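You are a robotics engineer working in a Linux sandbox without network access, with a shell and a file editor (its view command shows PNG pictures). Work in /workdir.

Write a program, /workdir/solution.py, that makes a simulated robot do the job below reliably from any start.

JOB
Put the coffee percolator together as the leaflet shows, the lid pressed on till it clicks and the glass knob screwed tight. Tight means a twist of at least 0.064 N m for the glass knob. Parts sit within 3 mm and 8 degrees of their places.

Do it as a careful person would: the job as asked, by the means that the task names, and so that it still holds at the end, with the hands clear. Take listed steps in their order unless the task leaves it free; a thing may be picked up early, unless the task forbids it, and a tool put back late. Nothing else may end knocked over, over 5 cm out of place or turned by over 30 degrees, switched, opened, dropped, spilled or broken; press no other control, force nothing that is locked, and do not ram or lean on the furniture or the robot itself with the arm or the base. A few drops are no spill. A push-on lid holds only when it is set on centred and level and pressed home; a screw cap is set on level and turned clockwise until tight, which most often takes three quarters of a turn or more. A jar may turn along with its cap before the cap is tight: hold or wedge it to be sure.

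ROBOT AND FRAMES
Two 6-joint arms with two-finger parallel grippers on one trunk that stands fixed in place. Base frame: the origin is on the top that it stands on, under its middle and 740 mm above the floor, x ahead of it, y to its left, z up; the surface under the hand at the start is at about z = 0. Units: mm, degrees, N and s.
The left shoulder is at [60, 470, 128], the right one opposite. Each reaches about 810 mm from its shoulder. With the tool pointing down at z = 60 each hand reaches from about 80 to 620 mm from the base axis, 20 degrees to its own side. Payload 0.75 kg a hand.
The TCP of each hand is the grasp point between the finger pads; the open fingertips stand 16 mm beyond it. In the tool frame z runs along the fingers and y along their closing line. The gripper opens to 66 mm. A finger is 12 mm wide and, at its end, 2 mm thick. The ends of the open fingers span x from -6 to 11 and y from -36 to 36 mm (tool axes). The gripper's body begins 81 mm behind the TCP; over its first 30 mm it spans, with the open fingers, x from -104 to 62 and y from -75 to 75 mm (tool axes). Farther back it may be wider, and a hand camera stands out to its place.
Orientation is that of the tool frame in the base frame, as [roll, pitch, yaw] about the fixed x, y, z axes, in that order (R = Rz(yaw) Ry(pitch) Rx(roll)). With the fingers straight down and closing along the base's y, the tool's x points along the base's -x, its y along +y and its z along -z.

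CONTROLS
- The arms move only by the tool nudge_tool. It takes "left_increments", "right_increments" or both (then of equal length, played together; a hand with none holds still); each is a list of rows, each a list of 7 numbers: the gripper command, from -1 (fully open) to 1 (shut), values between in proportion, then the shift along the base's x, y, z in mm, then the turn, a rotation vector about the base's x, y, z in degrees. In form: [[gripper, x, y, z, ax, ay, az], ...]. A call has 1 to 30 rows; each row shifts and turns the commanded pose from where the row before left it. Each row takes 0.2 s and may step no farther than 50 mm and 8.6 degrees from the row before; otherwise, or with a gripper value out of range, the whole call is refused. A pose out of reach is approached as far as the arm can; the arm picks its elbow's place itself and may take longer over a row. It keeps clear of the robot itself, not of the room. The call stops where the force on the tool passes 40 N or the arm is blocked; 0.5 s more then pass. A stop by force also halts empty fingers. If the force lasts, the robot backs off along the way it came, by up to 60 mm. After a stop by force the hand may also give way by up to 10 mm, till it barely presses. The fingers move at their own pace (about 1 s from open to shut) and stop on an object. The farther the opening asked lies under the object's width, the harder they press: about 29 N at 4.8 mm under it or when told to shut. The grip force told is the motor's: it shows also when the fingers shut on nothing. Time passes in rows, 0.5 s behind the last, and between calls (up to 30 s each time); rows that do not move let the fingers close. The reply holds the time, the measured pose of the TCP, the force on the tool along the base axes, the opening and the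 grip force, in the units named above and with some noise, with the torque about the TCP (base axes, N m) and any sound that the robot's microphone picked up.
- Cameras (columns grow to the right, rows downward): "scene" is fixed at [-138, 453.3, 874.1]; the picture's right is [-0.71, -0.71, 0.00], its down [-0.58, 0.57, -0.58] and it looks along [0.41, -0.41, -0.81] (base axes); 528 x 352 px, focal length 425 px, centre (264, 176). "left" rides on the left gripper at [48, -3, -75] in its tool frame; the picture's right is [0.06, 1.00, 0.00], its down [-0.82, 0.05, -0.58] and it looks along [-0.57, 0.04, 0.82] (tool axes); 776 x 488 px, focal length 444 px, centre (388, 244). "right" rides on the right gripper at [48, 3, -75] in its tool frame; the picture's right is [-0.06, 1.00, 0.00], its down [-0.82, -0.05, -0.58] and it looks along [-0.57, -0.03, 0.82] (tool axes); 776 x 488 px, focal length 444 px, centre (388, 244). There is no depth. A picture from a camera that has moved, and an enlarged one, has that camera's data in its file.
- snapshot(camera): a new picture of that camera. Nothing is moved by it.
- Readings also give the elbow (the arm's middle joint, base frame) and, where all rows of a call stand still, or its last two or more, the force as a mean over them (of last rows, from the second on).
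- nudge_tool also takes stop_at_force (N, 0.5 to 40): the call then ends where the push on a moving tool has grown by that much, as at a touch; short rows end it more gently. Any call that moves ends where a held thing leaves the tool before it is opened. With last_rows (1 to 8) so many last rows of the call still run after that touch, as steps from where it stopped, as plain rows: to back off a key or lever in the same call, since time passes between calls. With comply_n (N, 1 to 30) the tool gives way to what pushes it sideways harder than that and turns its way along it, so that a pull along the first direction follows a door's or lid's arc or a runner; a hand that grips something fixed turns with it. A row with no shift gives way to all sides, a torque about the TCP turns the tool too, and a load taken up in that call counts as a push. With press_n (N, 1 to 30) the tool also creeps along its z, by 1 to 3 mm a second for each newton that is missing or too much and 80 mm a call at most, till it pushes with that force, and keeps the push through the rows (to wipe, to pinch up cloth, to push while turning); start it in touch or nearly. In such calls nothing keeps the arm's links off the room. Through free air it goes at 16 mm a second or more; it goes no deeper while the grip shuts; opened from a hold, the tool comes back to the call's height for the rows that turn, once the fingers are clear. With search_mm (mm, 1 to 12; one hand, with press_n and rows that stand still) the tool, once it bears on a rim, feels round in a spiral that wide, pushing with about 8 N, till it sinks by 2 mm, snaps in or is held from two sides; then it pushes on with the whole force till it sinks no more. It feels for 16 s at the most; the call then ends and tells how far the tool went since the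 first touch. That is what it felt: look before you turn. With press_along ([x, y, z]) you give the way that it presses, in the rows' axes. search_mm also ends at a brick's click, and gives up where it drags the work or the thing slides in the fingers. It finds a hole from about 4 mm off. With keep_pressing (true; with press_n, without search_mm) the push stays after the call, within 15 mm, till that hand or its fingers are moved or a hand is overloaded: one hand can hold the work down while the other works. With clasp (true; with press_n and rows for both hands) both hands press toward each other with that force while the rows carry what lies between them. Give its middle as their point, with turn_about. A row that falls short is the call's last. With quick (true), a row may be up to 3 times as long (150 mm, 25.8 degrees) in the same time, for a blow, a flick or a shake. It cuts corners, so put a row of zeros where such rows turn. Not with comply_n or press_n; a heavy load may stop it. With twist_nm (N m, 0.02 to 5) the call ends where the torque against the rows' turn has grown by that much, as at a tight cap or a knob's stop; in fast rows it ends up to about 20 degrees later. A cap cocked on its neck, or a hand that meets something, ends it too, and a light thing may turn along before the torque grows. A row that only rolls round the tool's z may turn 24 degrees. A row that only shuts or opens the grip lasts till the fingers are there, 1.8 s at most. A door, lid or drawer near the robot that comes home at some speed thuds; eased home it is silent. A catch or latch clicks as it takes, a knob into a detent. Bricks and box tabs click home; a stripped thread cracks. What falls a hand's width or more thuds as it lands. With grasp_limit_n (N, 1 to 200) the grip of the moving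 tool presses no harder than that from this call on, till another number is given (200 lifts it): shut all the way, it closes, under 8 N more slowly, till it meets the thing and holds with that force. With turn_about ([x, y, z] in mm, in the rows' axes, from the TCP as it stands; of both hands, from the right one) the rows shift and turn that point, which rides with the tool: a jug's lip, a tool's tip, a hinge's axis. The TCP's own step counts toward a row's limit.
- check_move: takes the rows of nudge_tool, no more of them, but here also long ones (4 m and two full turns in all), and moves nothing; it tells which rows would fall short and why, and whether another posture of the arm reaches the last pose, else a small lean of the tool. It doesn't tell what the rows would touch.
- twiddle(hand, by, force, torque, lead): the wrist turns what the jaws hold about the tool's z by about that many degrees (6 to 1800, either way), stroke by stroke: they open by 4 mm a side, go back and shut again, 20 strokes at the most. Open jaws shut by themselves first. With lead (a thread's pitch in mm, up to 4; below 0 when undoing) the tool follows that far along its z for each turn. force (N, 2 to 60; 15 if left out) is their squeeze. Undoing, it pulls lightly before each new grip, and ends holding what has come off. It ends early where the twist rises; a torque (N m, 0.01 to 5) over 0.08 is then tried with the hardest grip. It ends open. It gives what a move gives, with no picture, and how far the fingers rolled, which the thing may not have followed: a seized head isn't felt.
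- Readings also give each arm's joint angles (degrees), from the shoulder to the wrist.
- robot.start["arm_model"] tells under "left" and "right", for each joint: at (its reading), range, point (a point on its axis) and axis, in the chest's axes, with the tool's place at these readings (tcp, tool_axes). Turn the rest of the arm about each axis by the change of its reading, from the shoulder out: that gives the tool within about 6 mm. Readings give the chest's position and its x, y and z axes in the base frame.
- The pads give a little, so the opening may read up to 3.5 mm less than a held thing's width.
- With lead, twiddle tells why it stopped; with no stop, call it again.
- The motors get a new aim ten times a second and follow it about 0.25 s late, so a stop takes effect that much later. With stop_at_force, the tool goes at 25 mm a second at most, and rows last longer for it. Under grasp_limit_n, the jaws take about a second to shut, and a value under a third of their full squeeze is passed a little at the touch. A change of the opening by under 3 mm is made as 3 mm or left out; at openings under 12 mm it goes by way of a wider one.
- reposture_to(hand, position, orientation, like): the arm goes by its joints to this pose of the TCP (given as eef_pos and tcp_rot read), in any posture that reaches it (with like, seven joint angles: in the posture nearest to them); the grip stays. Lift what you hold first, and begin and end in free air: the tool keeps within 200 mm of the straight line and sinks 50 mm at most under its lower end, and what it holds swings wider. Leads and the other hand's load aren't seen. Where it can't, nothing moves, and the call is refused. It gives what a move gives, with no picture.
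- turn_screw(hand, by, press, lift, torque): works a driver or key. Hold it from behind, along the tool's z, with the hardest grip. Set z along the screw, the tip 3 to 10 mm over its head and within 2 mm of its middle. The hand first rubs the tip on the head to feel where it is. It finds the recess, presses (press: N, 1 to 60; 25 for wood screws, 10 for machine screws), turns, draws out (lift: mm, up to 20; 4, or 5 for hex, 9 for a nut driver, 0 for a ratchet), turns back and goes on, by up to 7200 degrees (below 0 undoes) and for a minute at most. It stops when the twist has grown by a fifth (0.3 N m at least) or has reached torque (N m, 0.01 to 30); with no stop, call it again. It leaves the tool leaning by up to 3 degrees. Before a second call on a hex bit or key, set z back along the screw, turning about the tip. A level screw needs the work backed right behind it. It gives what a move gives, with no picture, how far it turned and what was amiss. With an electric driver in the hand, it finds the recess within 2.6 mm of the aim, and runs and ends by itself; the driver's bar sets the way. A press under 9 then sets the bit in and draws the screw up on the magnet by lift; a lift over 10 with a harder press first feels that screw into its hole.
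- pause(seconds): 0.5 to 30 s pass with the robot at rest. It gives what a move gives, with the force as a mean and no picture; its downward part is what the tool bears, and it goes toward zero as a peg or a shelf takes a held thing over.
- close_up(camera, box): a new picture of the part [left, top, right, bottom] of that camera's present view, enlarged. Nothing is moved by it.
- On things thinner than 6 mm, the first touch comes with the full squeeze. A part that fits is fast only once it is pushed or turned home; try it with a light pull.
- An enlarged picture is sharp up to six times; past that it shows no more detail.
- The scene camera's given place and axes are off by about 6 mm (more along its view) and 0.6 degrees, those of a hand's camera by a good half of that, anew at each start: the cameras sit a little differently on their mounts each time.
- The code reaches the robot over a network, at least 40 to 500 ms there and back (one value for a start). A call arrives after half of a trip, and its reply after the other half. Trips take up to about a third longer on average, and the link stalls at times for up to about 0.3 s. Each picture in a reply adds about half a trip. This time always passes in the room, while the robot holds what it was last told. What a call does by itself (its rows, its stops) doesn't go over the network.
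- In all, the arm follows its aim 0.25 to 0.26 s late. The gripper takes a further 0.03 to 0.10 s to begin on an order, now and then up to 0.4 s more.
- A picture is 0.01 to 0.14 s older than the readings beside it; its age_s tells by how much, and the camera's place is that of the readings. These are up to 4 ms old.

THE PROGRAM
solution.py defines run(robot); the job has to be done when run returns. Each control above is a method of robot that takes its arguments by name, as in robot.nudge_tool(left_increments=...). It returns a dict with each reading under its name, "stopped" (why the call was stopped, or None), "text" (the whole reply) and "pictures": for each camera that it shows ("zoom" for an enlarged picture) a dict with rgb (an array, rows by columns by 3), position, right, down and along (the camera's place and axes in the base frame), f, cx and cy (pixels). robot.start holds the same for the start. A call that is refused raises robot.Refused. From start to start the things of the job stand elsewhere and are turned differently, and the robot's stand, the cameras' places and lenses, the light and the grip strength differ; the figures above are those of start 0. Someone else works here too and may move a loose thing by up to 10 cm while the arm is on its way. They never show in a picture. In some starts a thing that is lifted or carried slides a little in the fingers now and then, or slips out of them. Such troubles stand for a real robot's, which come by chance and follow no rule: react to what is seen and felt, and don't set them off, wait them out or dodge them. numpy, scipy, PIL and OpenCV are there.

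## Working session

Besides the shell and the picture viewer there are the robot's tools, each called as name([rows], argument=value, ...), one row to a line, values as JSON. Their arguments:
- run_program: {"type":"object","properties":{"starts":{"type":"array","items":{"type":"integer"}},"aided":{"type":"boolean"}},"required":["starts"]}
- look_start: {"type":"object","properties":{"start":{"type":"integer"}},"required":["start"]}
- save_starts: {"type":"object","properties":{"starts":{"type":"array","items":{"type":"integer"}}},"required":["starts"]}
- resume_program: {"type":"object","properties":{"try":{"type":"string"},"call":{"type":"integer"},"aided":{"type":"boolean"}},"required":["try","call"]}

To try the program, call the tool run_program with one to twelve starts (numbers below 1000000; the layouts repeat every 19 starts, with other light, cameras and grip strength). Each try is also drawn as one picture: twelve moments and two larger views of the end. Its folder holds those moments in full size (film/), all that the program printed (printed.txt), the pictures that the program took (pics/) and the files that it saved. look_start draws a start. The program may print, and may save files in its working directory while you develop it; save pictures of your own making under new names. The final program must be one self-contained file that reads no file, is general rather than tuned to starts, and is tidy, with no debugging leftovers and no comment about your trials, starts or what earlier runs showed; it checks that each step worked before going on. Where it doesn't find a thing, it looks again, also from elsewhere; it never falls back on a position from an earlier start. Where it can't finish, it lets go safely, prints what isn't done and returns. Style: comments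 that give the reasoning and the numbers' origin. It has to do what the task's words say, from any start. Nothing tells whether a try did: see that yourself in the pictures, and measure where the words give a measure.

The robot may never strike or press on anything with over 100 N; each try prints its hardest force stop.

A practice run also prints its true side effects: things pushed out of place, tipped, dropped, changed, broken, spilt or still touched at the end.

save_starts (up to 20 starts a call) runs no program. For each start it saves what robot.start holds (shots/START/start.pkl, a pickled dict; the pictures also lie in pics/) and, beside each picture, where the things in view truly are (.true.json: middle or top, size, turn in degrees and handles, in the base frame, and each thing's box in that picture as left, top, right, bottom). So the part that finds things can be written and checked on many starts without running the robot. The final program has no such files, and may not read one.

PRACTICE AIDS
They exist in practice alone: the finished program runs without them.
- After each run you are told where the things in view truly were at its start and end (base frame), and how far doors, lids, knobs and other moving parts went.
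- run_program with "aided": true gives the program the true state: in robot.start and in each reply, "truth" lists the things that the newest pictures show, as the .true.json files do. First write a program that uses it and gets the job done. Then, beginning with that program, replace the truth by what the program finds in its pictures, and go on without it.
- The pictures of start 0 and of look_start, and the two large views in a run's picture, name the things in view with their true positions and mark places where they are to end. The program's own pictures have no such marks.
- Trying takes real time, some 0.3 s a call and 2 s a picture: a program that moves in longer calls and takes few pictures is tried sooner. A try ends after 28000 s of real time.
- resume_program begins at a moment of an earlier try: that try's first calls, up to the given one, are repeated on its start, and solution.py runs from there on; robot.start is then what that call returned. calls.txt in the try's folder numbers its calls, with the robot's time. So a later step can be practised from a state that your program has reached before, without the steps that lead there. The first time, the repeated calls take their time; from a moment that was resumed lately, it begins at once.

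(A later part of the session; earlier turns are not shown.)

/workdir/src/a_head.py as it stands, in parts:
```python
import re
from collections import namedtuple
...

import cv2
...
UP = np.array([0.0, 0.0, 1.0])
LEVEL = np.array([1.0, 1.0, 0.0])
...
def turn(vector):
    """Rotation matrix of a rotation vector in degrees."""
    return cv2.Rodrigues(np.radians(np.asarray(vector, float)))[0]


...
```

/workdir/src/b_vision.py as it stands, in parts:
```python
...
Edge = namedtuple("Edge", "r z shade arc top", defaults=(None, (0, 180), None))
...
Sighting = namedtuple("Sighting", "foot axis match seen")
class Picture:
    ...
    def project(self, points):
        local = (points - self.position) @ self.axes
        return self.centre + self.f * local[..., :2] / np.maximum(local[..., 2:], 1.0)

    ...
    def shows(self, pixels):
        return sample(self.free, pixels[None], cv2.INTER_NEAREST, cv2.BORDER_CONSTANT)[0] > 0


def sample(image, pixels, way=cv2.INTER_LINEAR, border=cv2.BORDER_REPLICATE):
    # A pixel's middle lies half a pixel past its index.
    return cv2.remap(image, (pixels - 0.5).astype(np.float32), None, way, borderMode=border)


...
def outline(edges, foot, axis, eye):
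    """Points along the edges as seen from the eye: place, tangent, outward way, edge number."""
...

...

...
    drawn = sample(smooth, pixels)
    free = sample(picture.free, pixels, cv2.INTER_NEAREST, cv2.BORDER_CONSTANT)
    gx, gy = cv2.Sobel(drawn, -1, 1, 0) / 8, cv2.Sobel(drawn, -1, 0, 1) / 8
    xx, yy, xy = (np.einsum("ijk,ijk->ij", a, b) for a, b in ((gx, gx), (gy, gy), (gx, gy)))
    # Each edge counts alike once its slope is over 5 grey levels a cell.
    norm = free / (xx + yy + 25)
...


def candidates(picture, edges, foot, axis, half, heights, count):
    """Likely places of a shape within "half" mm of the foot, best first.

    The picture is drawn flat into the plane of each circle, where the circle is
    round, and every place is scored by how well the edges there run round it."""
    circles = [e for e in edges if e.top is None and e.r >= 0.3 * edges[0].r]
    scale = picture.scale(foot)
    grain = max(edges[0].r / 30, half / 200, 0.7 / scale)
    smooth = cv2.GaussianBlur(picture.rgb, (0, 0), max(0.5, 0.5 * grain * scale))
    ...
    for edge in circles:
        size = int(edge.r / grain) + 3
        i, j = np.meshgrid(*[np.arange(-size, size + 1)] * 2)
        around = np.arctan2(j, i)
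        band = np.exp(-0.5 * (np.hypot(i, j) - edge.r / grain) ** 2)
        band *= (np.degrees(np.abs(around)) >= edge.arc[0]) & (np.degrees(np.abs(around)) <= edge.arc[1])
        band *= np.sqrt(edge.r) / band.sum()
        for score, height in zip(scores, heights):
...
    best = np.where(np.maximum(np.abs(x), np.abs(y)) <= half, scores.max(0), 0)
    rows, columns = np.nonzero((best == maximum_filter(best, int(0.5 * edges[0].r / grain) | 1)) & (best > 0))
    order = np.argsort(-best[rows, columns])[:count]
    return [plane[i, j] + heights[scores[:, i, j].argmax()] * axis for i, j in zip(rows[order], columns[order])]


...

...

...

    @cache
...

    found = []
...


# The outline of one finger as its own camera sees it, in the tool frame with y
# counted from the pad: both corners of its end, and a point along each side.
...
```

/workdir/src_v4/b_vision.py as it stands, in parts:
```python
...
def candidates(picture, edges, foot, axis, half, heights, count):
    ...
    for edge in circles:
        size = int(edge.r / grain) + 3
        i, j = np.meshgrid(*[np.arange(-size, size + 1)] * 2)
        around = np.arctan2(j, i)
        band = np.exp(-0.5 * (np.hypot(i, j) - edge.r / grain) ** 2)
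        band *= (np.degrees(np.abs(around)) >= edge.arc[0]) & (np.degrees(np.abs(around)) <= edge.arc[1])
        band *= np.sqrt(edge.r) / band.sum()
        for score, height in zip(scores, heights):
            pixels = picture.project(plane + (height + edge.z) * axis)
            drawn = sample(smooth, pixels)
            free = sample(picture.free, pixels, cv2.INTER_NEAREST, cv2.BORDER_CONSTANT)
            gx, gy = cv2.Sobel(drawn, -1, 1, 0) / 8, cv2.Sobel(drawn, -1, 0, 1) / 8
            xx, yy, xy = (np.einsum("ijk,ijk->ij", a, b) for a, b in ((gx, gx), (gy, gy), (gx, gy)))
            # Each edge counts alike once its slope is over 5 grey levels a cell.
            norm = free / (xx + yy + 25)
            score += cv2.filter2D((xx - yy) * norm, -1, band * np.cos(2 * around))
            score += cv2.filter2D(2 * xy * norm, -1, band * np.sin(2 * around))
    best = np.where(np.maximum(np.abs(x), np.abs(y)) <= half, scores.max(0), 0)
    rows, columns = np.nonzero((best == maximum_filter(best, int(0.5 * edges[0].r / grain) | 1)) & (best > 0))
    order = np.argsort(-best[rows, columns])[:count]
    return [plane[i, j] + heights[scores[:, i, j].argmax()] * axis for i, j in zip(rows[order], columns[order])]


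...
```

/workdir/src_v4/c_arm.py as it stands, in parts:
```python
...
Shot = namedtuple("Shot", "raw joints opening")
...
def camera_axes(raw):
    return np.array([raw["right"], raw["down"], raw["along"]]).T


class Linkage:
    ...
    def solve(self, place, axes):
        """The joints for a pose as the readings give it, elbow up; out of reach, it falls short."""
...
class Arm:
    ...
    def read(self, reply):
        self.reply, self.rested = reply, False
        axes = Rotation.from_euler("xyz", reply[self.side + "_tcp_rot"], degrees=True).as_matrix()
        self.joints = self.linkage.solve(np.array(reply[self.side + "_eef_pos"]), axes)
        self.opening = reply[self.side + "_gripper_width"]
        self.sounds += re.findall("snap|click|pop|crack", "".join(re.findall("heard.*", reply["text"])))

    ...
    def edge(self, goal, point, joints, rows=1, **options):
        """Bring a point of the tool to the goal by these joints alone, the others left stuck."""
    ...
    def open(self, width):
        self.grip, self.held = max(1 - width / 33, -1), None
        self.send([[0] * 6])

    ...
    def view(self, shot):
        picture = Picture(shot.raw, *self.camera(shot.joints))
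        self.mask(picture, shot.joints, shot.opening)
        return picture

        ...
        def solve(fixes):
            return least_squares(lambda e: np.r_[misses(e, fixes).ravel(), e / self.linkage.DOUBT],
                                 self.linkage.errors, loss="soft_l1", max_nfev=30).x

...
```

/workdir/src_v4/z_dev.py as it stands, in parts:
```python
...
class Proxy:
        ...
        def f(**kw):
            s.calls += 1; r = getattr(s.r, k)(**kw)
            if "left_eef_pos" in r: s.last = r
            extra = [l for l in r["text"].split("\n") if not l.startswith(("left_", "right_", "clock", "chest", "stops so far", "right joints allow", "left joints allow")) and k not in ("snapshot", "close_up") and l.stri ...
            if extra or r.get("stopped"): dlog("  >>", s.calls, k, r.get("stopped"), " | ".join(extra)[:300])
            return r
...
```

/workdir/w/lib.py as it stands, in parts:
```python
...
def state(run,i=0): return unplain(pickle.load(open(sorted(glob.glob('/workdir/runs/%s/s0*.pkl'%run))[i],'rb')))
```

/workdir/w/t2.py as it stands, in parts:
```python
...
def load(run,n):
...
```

View /workdir/w/a.png

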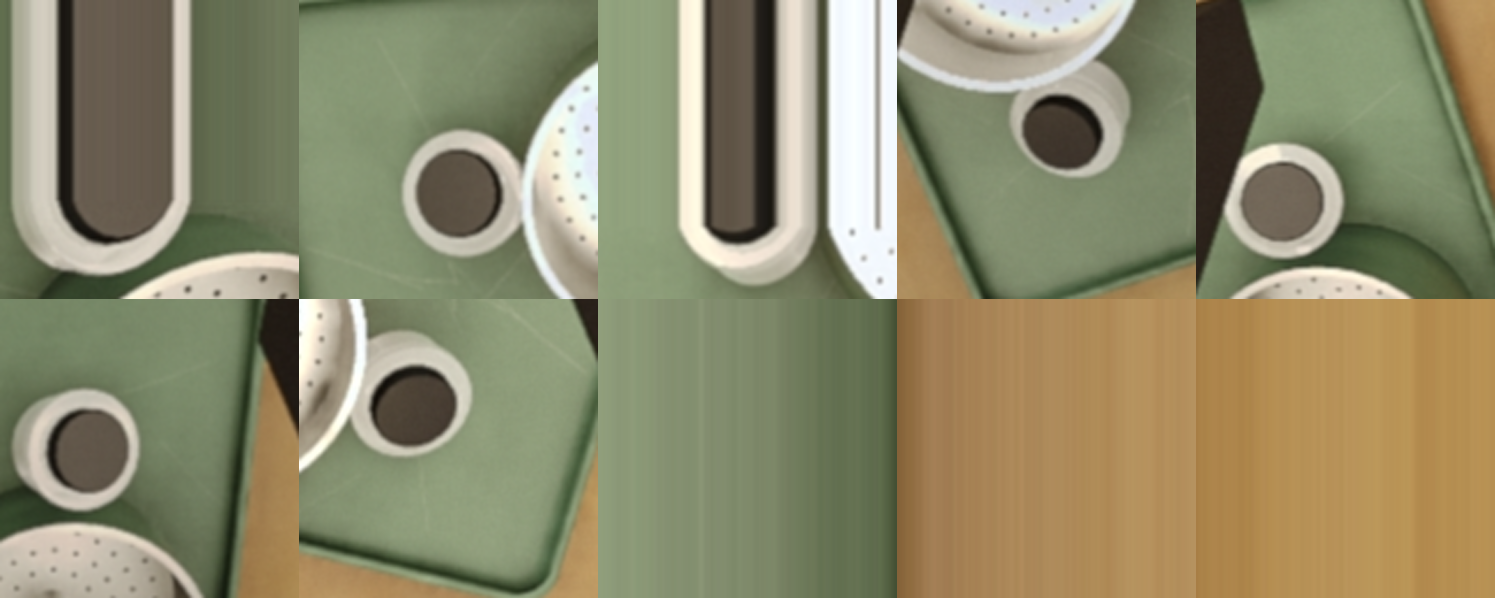

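```bash
cd /workdir && cp -r src src_v4 && python3 - <<'EOF'
p='src/b_vision.py'; s=open(p).read()
def rep(a,b):
    global s
    assert s.count(a)==1,(s.count(a),a)
    s=s.replace(a,b)
rep('''def candidates(picture, edges, foot, axis, half, heights, count):''','''def grain_in(picture, smooth, plane):
    """Draw a picture flat on a grid of points, and tell for each how edges run there.

    Returns the cosine and sine of twice their normal's angle, and what the picture shows."""
    pixels = picture.project(plane)
    drawn = sample(smooth, pixels)
    free = sample(picture.free, pixels, cv2.INTER_NEAREST, cv2.BORDER_CONSTANT)
    gx, gy = cv2.Sobel(drawn, -1, 1, 0) / 8, cv2.Sobel(drawn, -1, 0, 1) / 8
    xx, yy, xy = (np.einsum("ijk,ijk->ij", a, b) for a, b in ((gx, gx), (gy, gy), (gx, gy)))
    # Each edge counts alike once its slope is over 5 grey levels a cell.
    norm = free / (xx + yy + 25)
    return np.array([(xx - yy) * norm, 2 * xy * norm, free])


def candidates(picture, edges, foot, axis, half, heights, count):''')
rep('''            pixels = picture.project(plane + (height + edge.z) * axis)
            drawn = sample(smooth, pixels)
            free = sample(picture.free, pixels, cv2.INTER_NEAREST, cv2.BORDER_CONSTANT)
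            gx, gy = cv2.Sobel(drawn, -1, 1, 0) / 8, cv2.Sobel(drawn, -1, 0, 1) / 8
            xx, yy, xy = (np.einsum("ijk,ijk->ij", a, b) for a, b in ((gx, gx), (gy, gy), (gx, gy)))
            # Each edge counts alike once its slope is over 5 grey levels a cell.
            norm = free / (xx + yy + 25)
            score += cv2.filter2D((xx - yy) * norm, -1, band * np.cos(2 * around))
            score += cv2.filter2D(2 * xy * norm, -1, band * np.sin(2 * around))
''','''            cosine, sine, _ = grain_in(picture, smooth, plane + (height + edge.z) * axis)
            score += cv2.filter2D(cosine, -1, band * np.cos(2 * around))
            score += cv2.filter2D(sine, -1, band * np.sin(2 * around))
''')
rep('''# The outline of one finger as its own camera sees it''','''def search_fallen(pictures, earlier, edges, poses, middle, half):
    """The best of these poses (foot, axis) for a shape, each shifted to within "half" mm of the middle.

    All pictures are drawn into the same level planes, 1 mm a cell and 2 mm apart; only what
    truly lies in a plane adds up there.  What showed in the earlier pictures is taken off."""
    margin = 100  # no outline reaches farther from a pose's origin
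    x, y = np.meshgrid(*[np.arange(-half - margin, half + margin + 1.0)] * 2)

    @cache
    def grain_at(level):
        plane = np.dstack([x + middle[0], y + middle[1], 0 * x + 2 * level])
        now, then = (sum((grain_in(p, p.rgb, plane) for p in group), np.zeros((3, 1, 1)))
                     for group in (pictures, earlier))
        change = now[:2] / (now[2] + 0.5) - then[:2] / (then[2] + 0.5) * (now[2] > 0)
        return cv2.GaussianBlur(np.dstack(change).astype(np.float32), (0, 0), 1)

    found = []
    for foot, axis in poses:
        points, tangents, _, number = outline(edges, foot, axis, foot + 1e4 * UP)
        doubled = -np.c_[tangents[:, 0] ** 2 - tangents[:, 1] ** 2, 2 * tangents[:, 0] * tangents[:, 1]]
        scores = np.zeros((len(edges), 2 * half + 1, 2 * half + 1), np.float32)
        cells = np.rint(points / [1, 1, 2]).astype(int) + [margin, margin, 0]
        for (j, i, level), way, k in zip(cells, doubled / np.bincount(number)[number, None], number):
            scores[k] += cv2.transform(grain_at(level)[i:i + 2 * half + 1, j:j + 2 * half + 1], way[None])
        # By the geometric mean every edge has to show: a tray's rim alone is no stem.
        score = np.exp(np.log(np.maximum(scores, 0.03)).mean(0))
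        i, j = np.unravel_index(score.argmax(), score.shape)
        found.append(Sighting(foot + middle * LEVEL + [j - half, i - half, 0], axis, score[i, j], 1))
    return max(found, key=lambda s: s.match)


# The outline of one finger as its own camera sees it''')
open(p,'w').write(s)
p='src/a_head.py'; s=open(p).read()
rep("from collections import namedtuple\n","from collections import namedtuple\nfrom functools import cache\n")
open(p,'w').write(s)
EOF
python3 --version; cat > w/t16.py <<'EOF'
exec(open('/workdir/w/lib.py').read())
import json
def files(run,side): return sorted(glob.glob('runs/%s/pics/*_%s.png'%(run,side)),key=lambda f:int(f.split('/')[-1].split('_')[0]))
def pic(arm,f):
    j=json.load(open(f[:-3]+'json')); j['rgb']=cv2.imread(f)[...,::-1]
    axes=camera_axes(j)@arm.mount[1].T; place=np.array(j['position'])-axes@arm.mount[0]
    u,_,vt=np.linalg.svd(axes)
    return arm.view(Shot(j,arm.linkage.solve(place,u@vt),66))
def poses(slope,height,hold,step):
    out=[]
    for h in range(0,360,step):
        a=turn([0,0,h])@turn([0,-slope,0])@[1,0,0]; out.append((height*UP-hold*a,a))
    return out
TOP=(0,60)
SH={'stem':([Edge(25,0,arc=TOP),Edge(25,4,arc=TOP),Edge(8.8,48.5,arc=TOP),Edge(2.5,17,top=44),Edge(2.5,54,top=92),Edge(2.5,94,top=131)],-9.5,16,80,3),
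 'spring':([Edge(7.3,z,arc=TOP) for z in (1,4.5,8,11.5,15)],0,11,8,10),
 'knob':([Edge(12.7,0),Edge(18,6)],-90,18,16,360)}
if __name__=='__main__':
  j46=state('025_start46'); j47=state('025_start47')
  print([f.split('/')[-1][:4] for f in files('025_start46','left')][:22]); print([f.split('/')[-1][:4] for f in files('025_start47','right')][:12])
  cases=[('stem',j46.arms[0],files('025_start46','left')[1:9],files('025_start46','left')[10:18]),
       ('spring',j47.arms[0],files('025_start47','left')[1:9],files('027_start47','left')[-9:-1]),
       ('knob',j47.arms[1],files('025_start47','right')[1:9],files('027_start47','right')[-9:-1])]
  for name,arm,a,b in cases:
    A=[pic(arm,f) for f in a]; B=[pic(arm,f) for f in b]; print([np.round(np.linalg.norm(p.position-q.position),1) for p,q in zip(A,B)])
    for n2 in SH:
        e,sl,ht,hold,st=SH[n2]; t=time.time()
        s=search_fallen(B,A,e,poses(sl,ht,hold,st),np.array([230,240.*arm.sign,0]),230)
        print(name,n2,s.foot+hold*s.axis,s.axis,round(float(s.match),2),'%.0fs'%(time.time()-t))
EOF
python3 w/t16.py
```

```text
Python 3.13.15
['000_', '005_', '009_', '013_', '019_', '023_', '027_', '033_', '036_', '129_', '134_', '137_', '141_', '145_', '149_', '152_', '157_', '160_', '163_', '204_', '208_', '211_']
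['000_', '054_', '058_', '062_', '068_', '071_', '075_', '080_', '083_']
[np.float64(6.5), np.float64(6.4), np.float64(6.8), np.float64(4.8), np.float64(4.9), np.float64(6.7), np.float64(4.4), np.float64(5.0)]
stem stem [281.  99.  16.] [-0.85 -0.49 -0.17] 0.28 17s
stem spring [256.  91.  11.] [ 0.5  -0.87  0.  ] 0.5 2s
stem knob [385. 161.  18.] [ 0.  0. -1.] 0.19 1s
[np.float64(19.0), np.float64(8.3), np.float64(24.5), np.float64(18.7), np.float64(17.6), np.float64(12.2), np.float64(11.1), np.float64(8.8)]
spring stem [302. 184.  16.] [-0.92 -0.35 -0.17] 0.13 17s
spring spring [324. 217.  11.] [-1.  0.  0.] 0.44 2s
spring knob [300. 215.  18.] [ 0.  0. -1.] 0.27 1s
[np.float64(14.9), np.float64(7.6), np.float64(11.8), np.float64(16.9), np.float64(6.8), np.float64(14.0), np.float64(8.2), np.float64(2.3)]
knob stem [424. -10.  16.] [-0.05  0.98 -0.17] 0.13 16s
knob spring [ 205. -286.   11.] [-0.98  0.17  0.  ] 0.38 2s
knob knob [ 166. -263.   18.] [ 0.  0. -1.] 0.66 1s
```

```bash
cd /workdir; ls; wc -l src/*; cat w/mk.sh; cat src/a_head.py; cat src/z_dev.py
```

```text
pics
runs
shots
solution.py
src
src_v1
src_v2
src_v3
src_v4
start0
w
   56 src/a_head.py
  289 src/b_vision.py
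  372 src/c_arm.py
  579 src/d_job.py
  115 src/z_dev.py
 1411 total
#!/bin/bash
cd /workdir
if [ "$1" = final ]; then cat src/[a-y]_*.py > solution.py; else cat src/[a-z]_*.py > solution.py; fi
python3 -m py_compile solution.py && wc -l solution.py; rm -rf __pycache__
import re
from collections import namedtuple
from functools import cache

import cv2
import numpy as np
from scipy.ndimage import gaussian_filter1d, maximum_filter
from scipy.optimize import least_squares
from scipy.spatial.transform import Rotation

UP = np.array([0.0, 0.0, 1.0])
LEVEL = np.array([1.0, 1.0, 0.0])


class Trouble(Exception):
    """A step has not worked."""


def unit(v):
    return np.asarray(v, float) / np.linalg.norm(v)


def turn(vector):
    """Rotation matrix of a rotation vector in degrees."""
    return cv2.Rodrigues(np.radians(np.asarray(vector, float)))[0]


def turn_of(matrix):
    """Rotation vector in degrees of a rotation matrix."""
    return np.degrees(Rotation.from_matrix(matrix).as_rotvec())


def swing(a, b):
    """Shortest rotation vector in degrees that takes the unit vector a to b."""
    normal = np.cross(a, b)
    size = np.linalg.norm(normal)
    return normal / max(size, 1e-9) * np.degrees(np.arctan2(size, a @ b))


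def angle(a, b):
    return np.linalg.norm(swing(a, b))


def flat(v):
    """Length of a vector's level part."""
    return np.hypot(v[0], v[1])


def bearing(v):
    return np.degrees(np.arctan2(v[1], v[0]))


def wrap(degrees):
    return (degrees + 180) % 360 - 180




# ---- development layer
import time, pickle, traceback
np.set_printoptions(precision=2, suppress=True, linewidth=170)
DEV = dict(n=0, log=open("log.txt", "w"), tiles=[], truth={}, robot=None, recs=[])
def dlog(*a):
    print(*a, file=DEV["log"]); DEV["log"].flush()
Job.note = lambda self, *a: dlog("   ", *a)
_fit = fit
def fit(picture, edges, *a, **k):
    s = _fit(picture, edges, *a, **k)
    if hasattr(picture, "fits"): picture.fits.append((edges, s))
    return s
def flush():
    for n, pic, tag in DEV["tiles"]:
        d = pic.rgb.astype("u1").copy()
        cs, _ = cv2.findContours(pic.free, cv2.RETR_LIST, cv2.CHAIN_APPROX_SIMPLE); cv2.drawContours(d, cs, -1, (255, 0, 255), 1)
        best = {}
        for e, s in pic.fits:
            if id(e) not in best or s.match * min(s.seen, .3) > best[id(e)][1].match * min(best[id(e)][1].seen, .3): best[id(e)] = (e, s)
        txt = tag
        for e, s in best.values():
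            txt += " %.2f/%.2f" % (s.match, s.seen)
            for p in pic.project(outline(e, s.foot, s.axis, pic.position)[0]):
                if abs(p).max() < 5000: cv2.circle(d, (int((p[0] - .5) * 16), int((p[1] - .5) * 16)), 22, (255, 0, 0), -1, cv2.LINE_AA, 4)
        cv2.putText(d, "%d %s" % (n, txt), (5, 22), 0, .7, (0, 255, 0), 2)
        cv2.imwrite("d%03d.jpg" % n, d[..., ::-1], [1, 85]); dlog("      pic", n, txt)
    DEV["tiles"] = []
_look = Arm.look
def look(self, *a, **k):
    flush(); shot = self.shoot(*a, **k); pic = self.view(shot); pic.fits = []; DEV["n"] += 1
    DEV["tiles"].append((DEV["n"], pic, self.side[0] + " " + DEV.get("tag", "")))
    DEV["recs"].append(dict(n=DEV["n"], tag=DEV.get("tag", ""), side=self.side, call=DEV["robot"].calls, pos=pic.position, axes=pic.axes, f=pic.f, c=pic.centre,
                            pose=self.linkage.pose(shot.joints), w=shot.opening, fits=pic.fits, held=self.held))
    return pic
Arm.look = look
def plain(x):
    if isinstance(x, tuple) and hasattr(x, "_fields"): return ("__nt", type(x).__name__, [plain(v) for v in x])
    if isinstance(x, (list, tuple)): return type(x)(plain(v) for v in x)
    if isinstance(x, dict): return {k: plain(v) for k, v in x.items() if k != "pictures"} if "rgb" not in x else dict(x, rgb=x["rgb"].shape)
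    if isinstance(x, (Arm, Linkage, Job)): return ("__ob", type(x).__name__, {k: plain(v) for k, v in x.__dict__.items() if k != "robot"})
    return x
def unplain(x, robot):
    if isinstance(x, tuple) and len(x) == 3 and isinstance(x[0], str) and x[0] == "__nt": return globals()[x[1]](*[unplain(v, robot) for v in x[2]])
    if isinstance(x, tuple) and len(x) == 3 and isinstance(x[0], str) and x[0] == "__ob":
        o = object.__new__(globals()[x[1]]); o.__dict__.update({k: unplain(v, robot) for k, v in x[2].items()}); o.robot = robot; return o
    if isinstance(x, (list, tuple)): return type(x)(unplain(v, robot) for v in x)
    if isinstance(x, dict): return {k: unplain(v, robot) for k, v in x.items()} if "rgb" not in x else dict(x, rgb=np.zeros(x["rgb"], "u1"))
    return x
def dump(job, nm, a):
    if nm != "survey": pickle.dump(plain(job), open("s%04d_%s_%s.pkl" % (DEV["robot"].calls, nm, "".join(x for x in a if isinstance(x, str))), "wb"))
def wrap_step(cls, nm):
    f = getattr(cls, nm)
    def g(self, *a, **k):
        flush(); dump(self, nm, a); names = [x for x in a if isinstance(x, str)]; old = DEV.get("tag", ""); DEV["tag"] = nm + " " + " ".join(names)
        dlog("==", DEV["tag"], "call", DEV["robot"].calls, "t", self.arms[0].reply["clock"], self.arms[1].reply["clock"], "cpu %.0f" % time.process_time())
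        try: return f(self, *a, **k)
        except Trouble as t:
            flush(); dlog("!! ", DEV["tag"], t); raise
        finally: flush(); DEV["tag"] = old
    setattr(cls, nm, g)
for nm in ("survey", "pick", "put", "inspect", "fasten", "refind", "recover", "set_down"):
    if hasattr(Job, nm): wrap_step(Job, nm)
_cal = Arm.calibrate
def calibrate(self):
    m = _cal(self); dlog("cal", self.side, len(self.seen), len(m), "".join(f.name[0] for f in self.seen), np.round(m, 1), self.linkage.errors, self.mount_shift); return m
Arm.calibrate = calibrate
_votes = Job.votes
def votes(self, name, *a, **k):
    v = _votes(self, name, *a, **k); dlog("votes", name, [(np.round(s.foot).tolist(), round(float(s.match), 2), s.seen) for s in v[:3]]); return v
Job.votes = votes
_sight = Job.sight
def sight(self, arm, name, guess, *a, **k):
    s = _sight(self, arm, name, guess, *a, **k)
    dlog("    sight", name, s and (s.foot, s.foot - guess.foot, np.degrees(s.axis[:2]), round(float(s.match), 2)), "pad", arm.where(), "w", arm.opening); return s
Job.sight = sight
_ch = Job.check_hold
def check_hold(self, arm, name):
    b = self.holding(arm).foot; _ch(self, arm, name)
    if name == "stem": dlog("    stem slid", self.holding(arm).foot - b)
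Job.check_hold = check_hold
_edge = Arm.edge
def edge(self, goal, point, joints, *a, **k):
    q = self.joints; m0 = goal - self.where(point); _edge(self, goal, point, joints, *a, **k)
    dlog("        edge", joints, m0, "->", goal - self.where(point), "dq", self.joints - q)
Arm.edge = edge
class Proxy:
    def __init__(s, r): s.r = r; s.start = r.start; s.Refused = r.Refused; s.calls = 0; s.last = r.start
    def __getattr__(s, k):
        def f(**kw):
            s.calls += 1; r = getattr(s.r, k)(**kw)
            if "left_eef_pos" in r: s.last = r
            extra = [l for l in r["text"].split("\n") if not l.startswith(("left_", "right_", "clock", "chest", "stops so far", "right joints allow", "left joints allow")) and k not in ("snapshot", "close_up") and l.strip()]
            if extra or r.get("stopped"): dlog("  >>", s.calls, k, r.get("stopped"), " | ".join(extra)[:300])
            return r
        return f
_run = run
def run(robot):
    DEV["robot"] = Proxy(robot)
    try:
        if "RESUME" in globals():
            import base64; DEV["robot"].calls = RESUME[0]
            job = unplain(pickle.loads(base64.b64decode(RESUME[1])), DEV["robot"])
            job.faint = getattr(job, "faint", [])
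            for a in job.arms:
                a.sounds = job.sounds; a.stops = getattr(a, "stops", 0); a.taken = getattr(a, "taken", None)
                if not hasattr(a.linkage, "ranges"): a.linkage.ranges = np.array([[-173, -102, 4, -173, -103, -173], [173, 68, 176, 173, 124, 173.]])
            resumed(job)
        else: _run(DEV["robot"])
    except Exception: dlog(traceback.format_exc()); print("CRASH", traceback.format_exc()[-150:])
    finally:
        flush(); dlog("end cpu %.0f" % time.process_time())
        for r in DEV["recs"]: r["fits"] = [([tuple(x) for x in e], tuple(s)) for e, s in r["fits"]]
        pickle.dump(DEV["recs"], open("recs.pkl", "wb"))
```

```bash
cd /workdir; cat src/b_vision.py
```

```text
# ---------------------------------------------------------------------------
# The parts.  All are turned shapes, so each is a list of circles and cylinder
# outlines about its axis: radii and heights over its foot in mm, measured in
# enlarged pictures.  "shade" weighs the change of red, green and blue going
# outward across the edge where its sign is known; "arc" is the stretch that
# shows, in degrees to either side of the direction of the camera.
# ---------------------------------------------------------------------------

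Edge = namedtuple("Edge", "r z shade arc top", defaults=(None, (0, 180), None))
BLUE, YELLOW, LIGHT = np.array([[-1, 0, 1], [0.9, 0.2, -0.5], [0.58, 0.58, 0.58]])
NEAR, FAR = (0, 85), (95, 180)

SHAPES = {
    "pot": [Edge(55.7, 135, -BLUE), Edge(53.55, 135, BLUE)],
    "stem": [Edge(25, 3, arc=(0, 150)), Edge(8.8, 50, arc=(0, 140)), Edge(4, 60, top=128),
             Edge(1.9, 134, LIGHT)],
    "tip": [Edge(3, 0), Edge(2.1, 0, LIGHT)],
    "spring": [Edge(6.9, 14.3, -LIGHT), Edge(5, 14.3, LIGHT)],
    "basket": [Edge(44, 42), Edge(41.4, 42), Edge(4.5, 41, LIGHT)],
    "filter": [Edge(38.5, 2, -YELLOW), Edge(11, 16, arc=(80, 180)), Edge(7.45, 16, LIGHT)],
    "spreader": [Edge(47, 7), Edge(4.5, 19, LIGHT), Edge(9, 19, arc=(0, 90))],
    "lid": [Edge(58, 10, -BLUE), Edge(18, 31.6), Edge(13.3, 31.6, LIGHT)],
    "knob": [Edge(18, 10, arc=(0, 120)), Edge(18, 6, arc=(0, 70)), Edge(12.7, 6, LIGHT),
             Edge(16, 12, top=23)],
}

Sighting = namedtuple("Sighting", "foot axis match seen")


class Picture:
    """A picture with its camera's place, and a mask of what the fingers leave free."""

    def __init__(self, raw, position, axes):
        self.rgb = raw["rgb"].astype(np.float32)
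        self.position, self.axes = position, axes
        self.f, self.centre = raw["f"], np.array([raw["cx"], raw["cy"]])
        self.free = np.zeros(self.rgb.shape[:2], np.uint8)
        self.free[3:-3, 3:-3] = 1

    def project(self, points):
        local = (points - self.position) @ self.axes
        return self.centre + self.f * local[..., :2] / np.maximum(local[..., 2:], 1.0)

    def scale(self, point):
        """Pixels to the millimetre at that point."""
        return self.f / max((point - self.position) @ self.axes[:, 2], 1.0)

    def hide(self, corners):
        hull = cv2.convexHull(self.project(corners).astype(np.int32))
        cv2.fillConvexPoly(self.free, hull, 0)

    def shows(self, pixels):
        return sample(self.free, pixels[None], cv2.INTER_NEAREST, cv2.BORDER_CONSTANT)[0] > 0


def sample(image, pixels, way=cv2.INTER_LINEAR, border=cv2.BORDER_REPLICATE):
    # A pixel's middle lies half a pixel past its index.
    return cv2.remap(image, (pixels - 0.5).astype(np.float32), None, way, borderMode=border)


def across(axis, toward):
    """Two unit vectors square to the axis, the first as near to "toward" as may be."""
    second = unit(np.cross(axis, toward + 1e-6))
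    return np.cross(second, axis), second


def outline(edges, foot, axis, eye):
    """Points along the edges as seen from the eye: place, tangent, outward way, edge number."""
    u, v = across(axis, eye - foot)
    found = []
    for number, edge in enumerate(edges):
        if edge.top is None:
            # Large circles get more points, since they tell more.
            count = int((12 + 5 * np.sqrt(edge.r)) * (edge.arc[1] - edge.arc[0]) / 180)
            half = np.radians(np.linspace(*edge.arc, 2 * count + 1)[1::2])
            height = np.full(count, float(edge.z))
        elif (eye - foot) @ u < 4 * edge.r:
            continue  # From nearly straight above, a cylinder shows no sides.
        else:
            count = int(3 * np.sqrt(edge.top - edge.z))
            half = np.full(count, np.arccos(edge.r / ((eye - foot) @ u)))
            height = np.linspace(edge.z, edge.top, count)
        around, height = np.r_[half, -half][:, None], np.r_[height, height][:, None]
        outward = np.cos(around) * u + np.sin(around) * v
        tangent = np.cross(axis, outward) if edge.top is None else np.tile(axis, (2 * count, 1))
        found.append((foot + edge.r * outward + height * axis, tangent, outward,
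                      np.full(2 * count, number)))
    return [np.concatenate(column) for column in zip(*found)]


def edges_across(picture, pixels, normals, shades, reach):
    """The three strongest edges within reach (px) along each normal: offsets and weights."""
    steps = np.arange(-reach - 4, reach + 4.1, 0.5)
    along = normals[:, ::-1] * [1, -1]
    colour = sum(sample(picture.rgb, (pixels + side * along)[:, None] + steps[:, None] * normals[:, None])
                 for side in (-1, 0, 1)) / 3
    slope = 2 * gaussian_filter1d(colour, 1.6, axis=1, order=1)[:, 6:-6]
    signed = shades.any(axis=1)[:, None]
    strength = np.where(signed, np.einsum("ijk,ik->ij", slope, shades), np.linalg.norm(slope, axis=2))
    before, here, after = strength[:, :-2], strength[:, 1:-1], strength[:, 2:]
    # Grain gives slopes of up to 2 grey levels a pixel; from 12 on an edge is beyond doubt.
    peaks = np.where((here > before) & (here >= after) & (here > 2.5), here, 0)
    offsets = steps[7:-7] + 0.25 * (before - after) / np.minimum(before - 2 * here + after, -1e-6)
    best = np.argsort(-peaks, axis=1)[:, :3]
    peaks, offsets = np.take_along_axis(peaks, best, 1), np.take_along_axis(offsets, best, 1)
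    return np.where(peaks > 0, offsets, 1e3), np.sqrt(np.minimum(peaks / 12, 1))


def agree(jacobian, offsets, weights, stiffness, rest, slack, guess):
    """The step that puts most points on an edge; the stiffness draws it toward "rest".

    Rims have two edges close together and much is hidden, so with "guess" random
    handfuls of edges are tried first and the one that suits most others is kept."""
    size = jacobian.shape[1]
    step = np.zeros(size)
    if guess:
        chance = weights.ravel() ** 2 + 1e-9
        picks = np.random.default_rng(0).choice(chance.size, (1500, size), p=chance / chance.sum())
        rows, wanted = jacobian[picks // 3], offsets.ravel()[picks][..., None]
        steps = np.linalg.solve(rows.transpose(0, 2, 1) @ rows + stiffness,
                                ((rows * wanted).sum(1) + stiffness @ rest)[..., None])[..., 0]
        steps[0] = 0
        miss = ((steps @ jacobian.T)[..., None] - offsets).astype(np.float32) / (1.5 * slack)
        fit = (weights.astype(np.float32) * np.maximum(0, 1 - miss * miss)).max(2).sum(1)
        step = steps[np.argmax(fit - 2 * (((steps - rest) @ stiffness) * (steps - rest)).sum(1))]
    every = np.arange(len(offsets))
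    for width in slack * np.array([3, 2.2, 1.8, 1.5, 1.5, 1.5]):
        nearest = np.abs(offsets - (jacobian @ step)[:, None]).argmin(1)
        miss = offsets[every, nearest] - jacobian @ step
        weight = weights[every, nearest] * np.maximum(0, 1 - (miss / width) ** 2) ** 2
        step = np.linalg.solve(jacobian.T @ (jacobian * weight[:, None]) + stiffness,
                               jacobian.T @ (weight * offsets[every, nearest]) + stiffness @ rest)
    return step, weights[every, nearest] * (np.abs(miss) < slack)


def pixel_frame(picture, points, tangents, outward):
    """Pixels, outward normals in the picture, and the pixels moved along them per mm of shift."""
    pixels = picture.project(points)
    moved = np.stack([(picture.project(points + 0.01 * e) - pixels) * 100 for e in np.eye(3)], 2)
    normals = np.einsum("ijk,ik->ij", moved, tangents)[:, ::-1] * [1, -1]
    normals /= np.linalg.norm(normals, axis=1)[:, None] + 1e-9
    normals *= np.where(np.einsum("ij,ijk,ik->i", normals, moved, outward) < 0, -1, 1)[:, None]
    return pixels, normals, np.einsum("ij,ijk->ik", normals, moved)


def fit(picture, edges, foot, axis, reach=3.0, lean=5.0, rise=30.0):
    """Lay a shape on the picture's edges, from a guess that is right to "reach" mm.

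    "lean" (degrees) and "rise" (mm) say how far its axis and height are in doubt."""
    first_foot, first_axis = foot, axis
    shades = np.array([np.zeros(3) if e.shade is None else e.shade for e in edges])
    scale = picture.scale(foot + edges[0].z * axis)
    # The circles are really polygons, up to 0.12 mm off round; a round wire's edges are softer yet.
    slack = max(1.0, (0.3 if edges is SHAPES["spring"] else 0.12) * scale)
    for span, guess in ((max(reach * scale, 4), True), (max(reach * scale / 2, 4), True),
                        (3 * slack, False), (2 * slack, False)):
        points, tangents, outward, number = outline(edges, foot, axis, picture.position)
        pixels, normals, shift = pixel_frame(picture, points, tangents, outward)
        shown = picture.shows(pixels)
        if shown.sum() < 12:
            return Sighting(foot, axis, 0.0, 0.0)
        pivot = foot + edges[0].z * axis
        tilts = np.array(across(axis, np.array([0.3, 0.9, 0.1])))
        jacobian = np.c_[shift, np.radians(np.cross(points - pivot, shift) @ tilts.T)][shown]
        offsets, weights = edges_across(picture, pixels[shown], normals[shown], shades[number[shown]], span)
        stiffness = np.diag((slack / np.array([30, 30, rise, lean, lean])) ** 2)
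        rest = np.r_[first_foot + edges[0].z * first_axis - pivot, tilts @ swing(axis, first_axis)]
        step, hits = agree(jacobian, offsets, weights, stiffness, rest, slack, guess)
        axis = turn(step[3:] @ tilts) @ axis
        foot = pivot + step[:3] - edges[0].z * axis
    return Sighting(foot, axis, hits.mean(), shown.mean())


def grain_in(picture, smooth, plane):
    """Draw a picture flat on a grid of points, and tell for each how edges run there.

    Returns the cosine and sine of twice their normal's angle, and what the picture shows."""
    pixels = picture.project(plane)
    drawn = sample(smooth, pixels)
    free = sample(picture.free, pixels, cv2.INTER_NEAREST, cv2.BORDER_CONSTANT)
    gx, gy = cv2.Sobel(drawn, -1, 1, 0) / 8, cv2.Sobel(drawn, -1, 0, 1) / 8
    xx, yy, xy = (np.einsum("ijk,ijk->ij", a, b) for a, b in ((gx, gx), (gy, gy), (gx, gy)))
    # Each edge counts alike once its slope is over 5 grey levels a cell.
    norm = free / (xx + yy + 25)
    return np.array([(xx - yy) * norm, 2 * xy * norm, free])


def candidates(picture, edges, foot, axis, half, heights, count):
    """Likely places of a shape within "half" mm of the foot, best first.

    The picture is drawn flat into the plane of each circle, where the circle is
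    round, and every place is scored by how well the edges there run round it."""
    circles = [e for e in edges if e.top is None and e.r >= 0.3 * edges[0].r]
    scale = picture.scale(foot)
    grain = max(edges[0].r / 30, half / 200, 0.7 / scale)
    smooth = cv2.GaussianBlur(picture.rgb, (0, 0), max(0.5, 0.5 * grain * scale))
    u, v = across(axis, picture.position - foot)
    cells = int((half + edges[0].r) / grain) + 3
    x, y = np.meshgrid(*[np.arange(-cells, cells + 1) * grain] * 2)
    plane = foot + x[..., None] * u + y[..., None] * v
    scores = np.zeros((len(heights),) + x.shape, np.float32)
    for edge in circles:
        size = int(edge.r / grain) + 3
        i, j = np.meshgrid(*[np.arange(-size, size + 1)] * 2)
        around = np.arctan2(j, i)
        band = np.exp(-0.5 * (np.hypot(i, j) - edge.r / grain) ** 2)
        band *= (np.degrees(np.abs(around)) >= edge.arc[0]) & (np.degrees(np.abs(around)) <= edge.arc[1])
        band *= np.sqrt(edge.r) / band.sum()
        for score, height in zip(scores, heights):
            cosine, sine, _ = grain_in(picture, smooth, plane + (height + edge.z) * axis)
            score += cv2.filter2D(cosine, -1, band * np.cos(2 * around))
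            score += cv2.filter2D(sine, -1, band * np.sin(2 * around))
    best = np.where(np.maximum(np.abs(x), np.abs(y)) <= half, scores.max(0), 0)
    rows, columns = np.nonzero((best == maximum_filter(best, int(0.5 * edges[0].r / grain) | 1)) & (best > 0))
    order = np.argsort(-best[rows, columns])[:count]
    return [plane[i, j] + heights[scores[:, i, j].argmax()] * axis for i, j in zip(rows[order], columns[order])]


def search(picture, name, foot, half, heights, count=3, lean=0.5, axis=UP):
    """Sightings of a part within "half" mm of the foot, best first."""
    edges, heights = SHAPES[name], np.asarray(heights, float)
    # The spring's round wire gives no sharp size, so its height is taken as told.
    rise = 0.1 if name == "spring" else max(np.ptp(heights) / 2, 1.5)
    found = [fit(picture, edges, place, axis, min(4.0, 0.3 * edges[0].r), lean, rise)
             for place in candidates(picture, edges, foot, axis, half, heights, count)]
    return sorted((s for s in found if s.seen > 0.3), key=lambda s: -s.match * min(s.seen, 0.6))


def search_fallen(pictures, earlier, edges, poses, middle, half):
    """The best of these poses (foot, axis) for a shape, each shifted to within "half" mm of the middle.

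    All pictures are drawn into the same level planes, 1 mm a cell and 2 mm apart; only what
    truly lies in a plane adds up there.  What showed in the earlier pictures is taken off."""
    margin = 100  # no outline reaches farther from a pose's origin
    x, y = np.meshgrid(*[np.arange(-half - margin, half + margin + 1.0)] * 2)

    @cache
    def grain_at(level):
        plane = np.dstack([x + middle[0], y + middle[1], 0 * x + 2 * level])
        now, then = (sum((grain_in(p, p.rgb, plane) for p in group), np.zeros((3, 1, 1)))
                     for group in (pictures, earlier))
        change = now[:2] / (now[2] + 0.5) - then[:2] / (then[2] + 0.5) * (now[2] > 0)
        return cv2.GaussianBlur(np.dstack(change).astype(np.float32), (0, 0), 1)

    found = []
    for foot, axis in poses:
        points, tangents, _, number = outline(edges, foot, axis, foot + 1e4 * UP)
        doubled = -np.c_[tangents[:, 0] ** 2 - tangents[:, 1] ** 2, 2 * tangents[:, 0] * tangents[:, 1]]
        scores = np.zeros((len(edges), 2 * half + 1, 2 * half + 1), np.float32)
        cells = np.rint(points / [1, 1, 2]).astype(int) + [margin, margin, 0]
        for (j, i, level), way, k in zip(cells, doubled / np.bincount(number)[number, None], number):
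            scores[k] += cv2.transform(grain_at(level)[i:i + 2 * half + 1, j:j + 2 * half + 1], way[None])
        # By the geometric mean every edge has to show: a tray's rim alone is no stem.
        score = np.exp(np.log(np.maximum(scores, 0.03)).mean(0))
        i, j = np.unravel_index(score.argmax(), score.shape)
        found.append(Sighting(foot + middle * LEVEL + [j - half, i - half, 0], axis, score[i, j], 1))
    return max(found, key=lambda s: s.match)


# The outline of one finger as its own camera sees it, in the tool frame with y
# counted from the pad: both corners of its end, and a point along each side.
FINGER_END = np.array([[7.4, 0, 16.5], [-2.5, 0, 16.5]])
FINGER_LINES = [(FINGER_END[0], FINGER_END[1], [0, -1, 0]),
                (FINGER_END[1], [-15.7, 3.7, -20], [0, -1, 0]),
                (FINGER_END[0] + [0, 1.9, 0], [12.6, 14.0, -10], [1, 0, 1])]
FINGER = np.array([[9, -1, 17.5], [-4, -1, 17.5], [9, 3, 17.5], [19, 26, -36], [-28, 5, -49],
                   [-30, 70, -49], [20, 70, -40]])
FINGER_MOUNT = np.array([[x, y, -45] for x in (-30, 29) for y in (5, 70)])


def on_fingers(points, opening):
    return [(points + [0, opening / 2, 0]) * [1, side, 1] for side in (-1, 1)]


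def finger_shift(picture, opening):
    """How far the fingers lie from where a picture posed in the tool frame expects them."""
    share = np.linspace(0.12, 0.88, 12)[:, None]
    points, tangents, outward = (
        np.concatenate(on_fingers(np.concatenate(rows), gap)) for rows, gap in (
            ([a + share * (b - a) for a, b, _ in FINGER_LINES], opening),
            ([0 * share + unit(b - a) for a, b, _ in FINGER_LINES], 0),
            ([0 * share + way for _, _, way in FINGER_LINES], 0)))
    shift = np.zeros(3)
    for reach, slack in ((50, 3.0), (20, 2.0), (8, 1.5), (4, 1.2)):
        pixels, normals, jacobian = pixel_frame(picture, points + shift, tangents, outward)
        offsets, weights = edges_across(picture, pixels, normals, np.tile(LIGHT, (len(points), 1)), reach)
        step, hits = agree(jacobian, offsets, weights, 0.02 * np.eye(3), -shift, slack, reach > 4)
        shift += step
    return shift, hits.mean()
```

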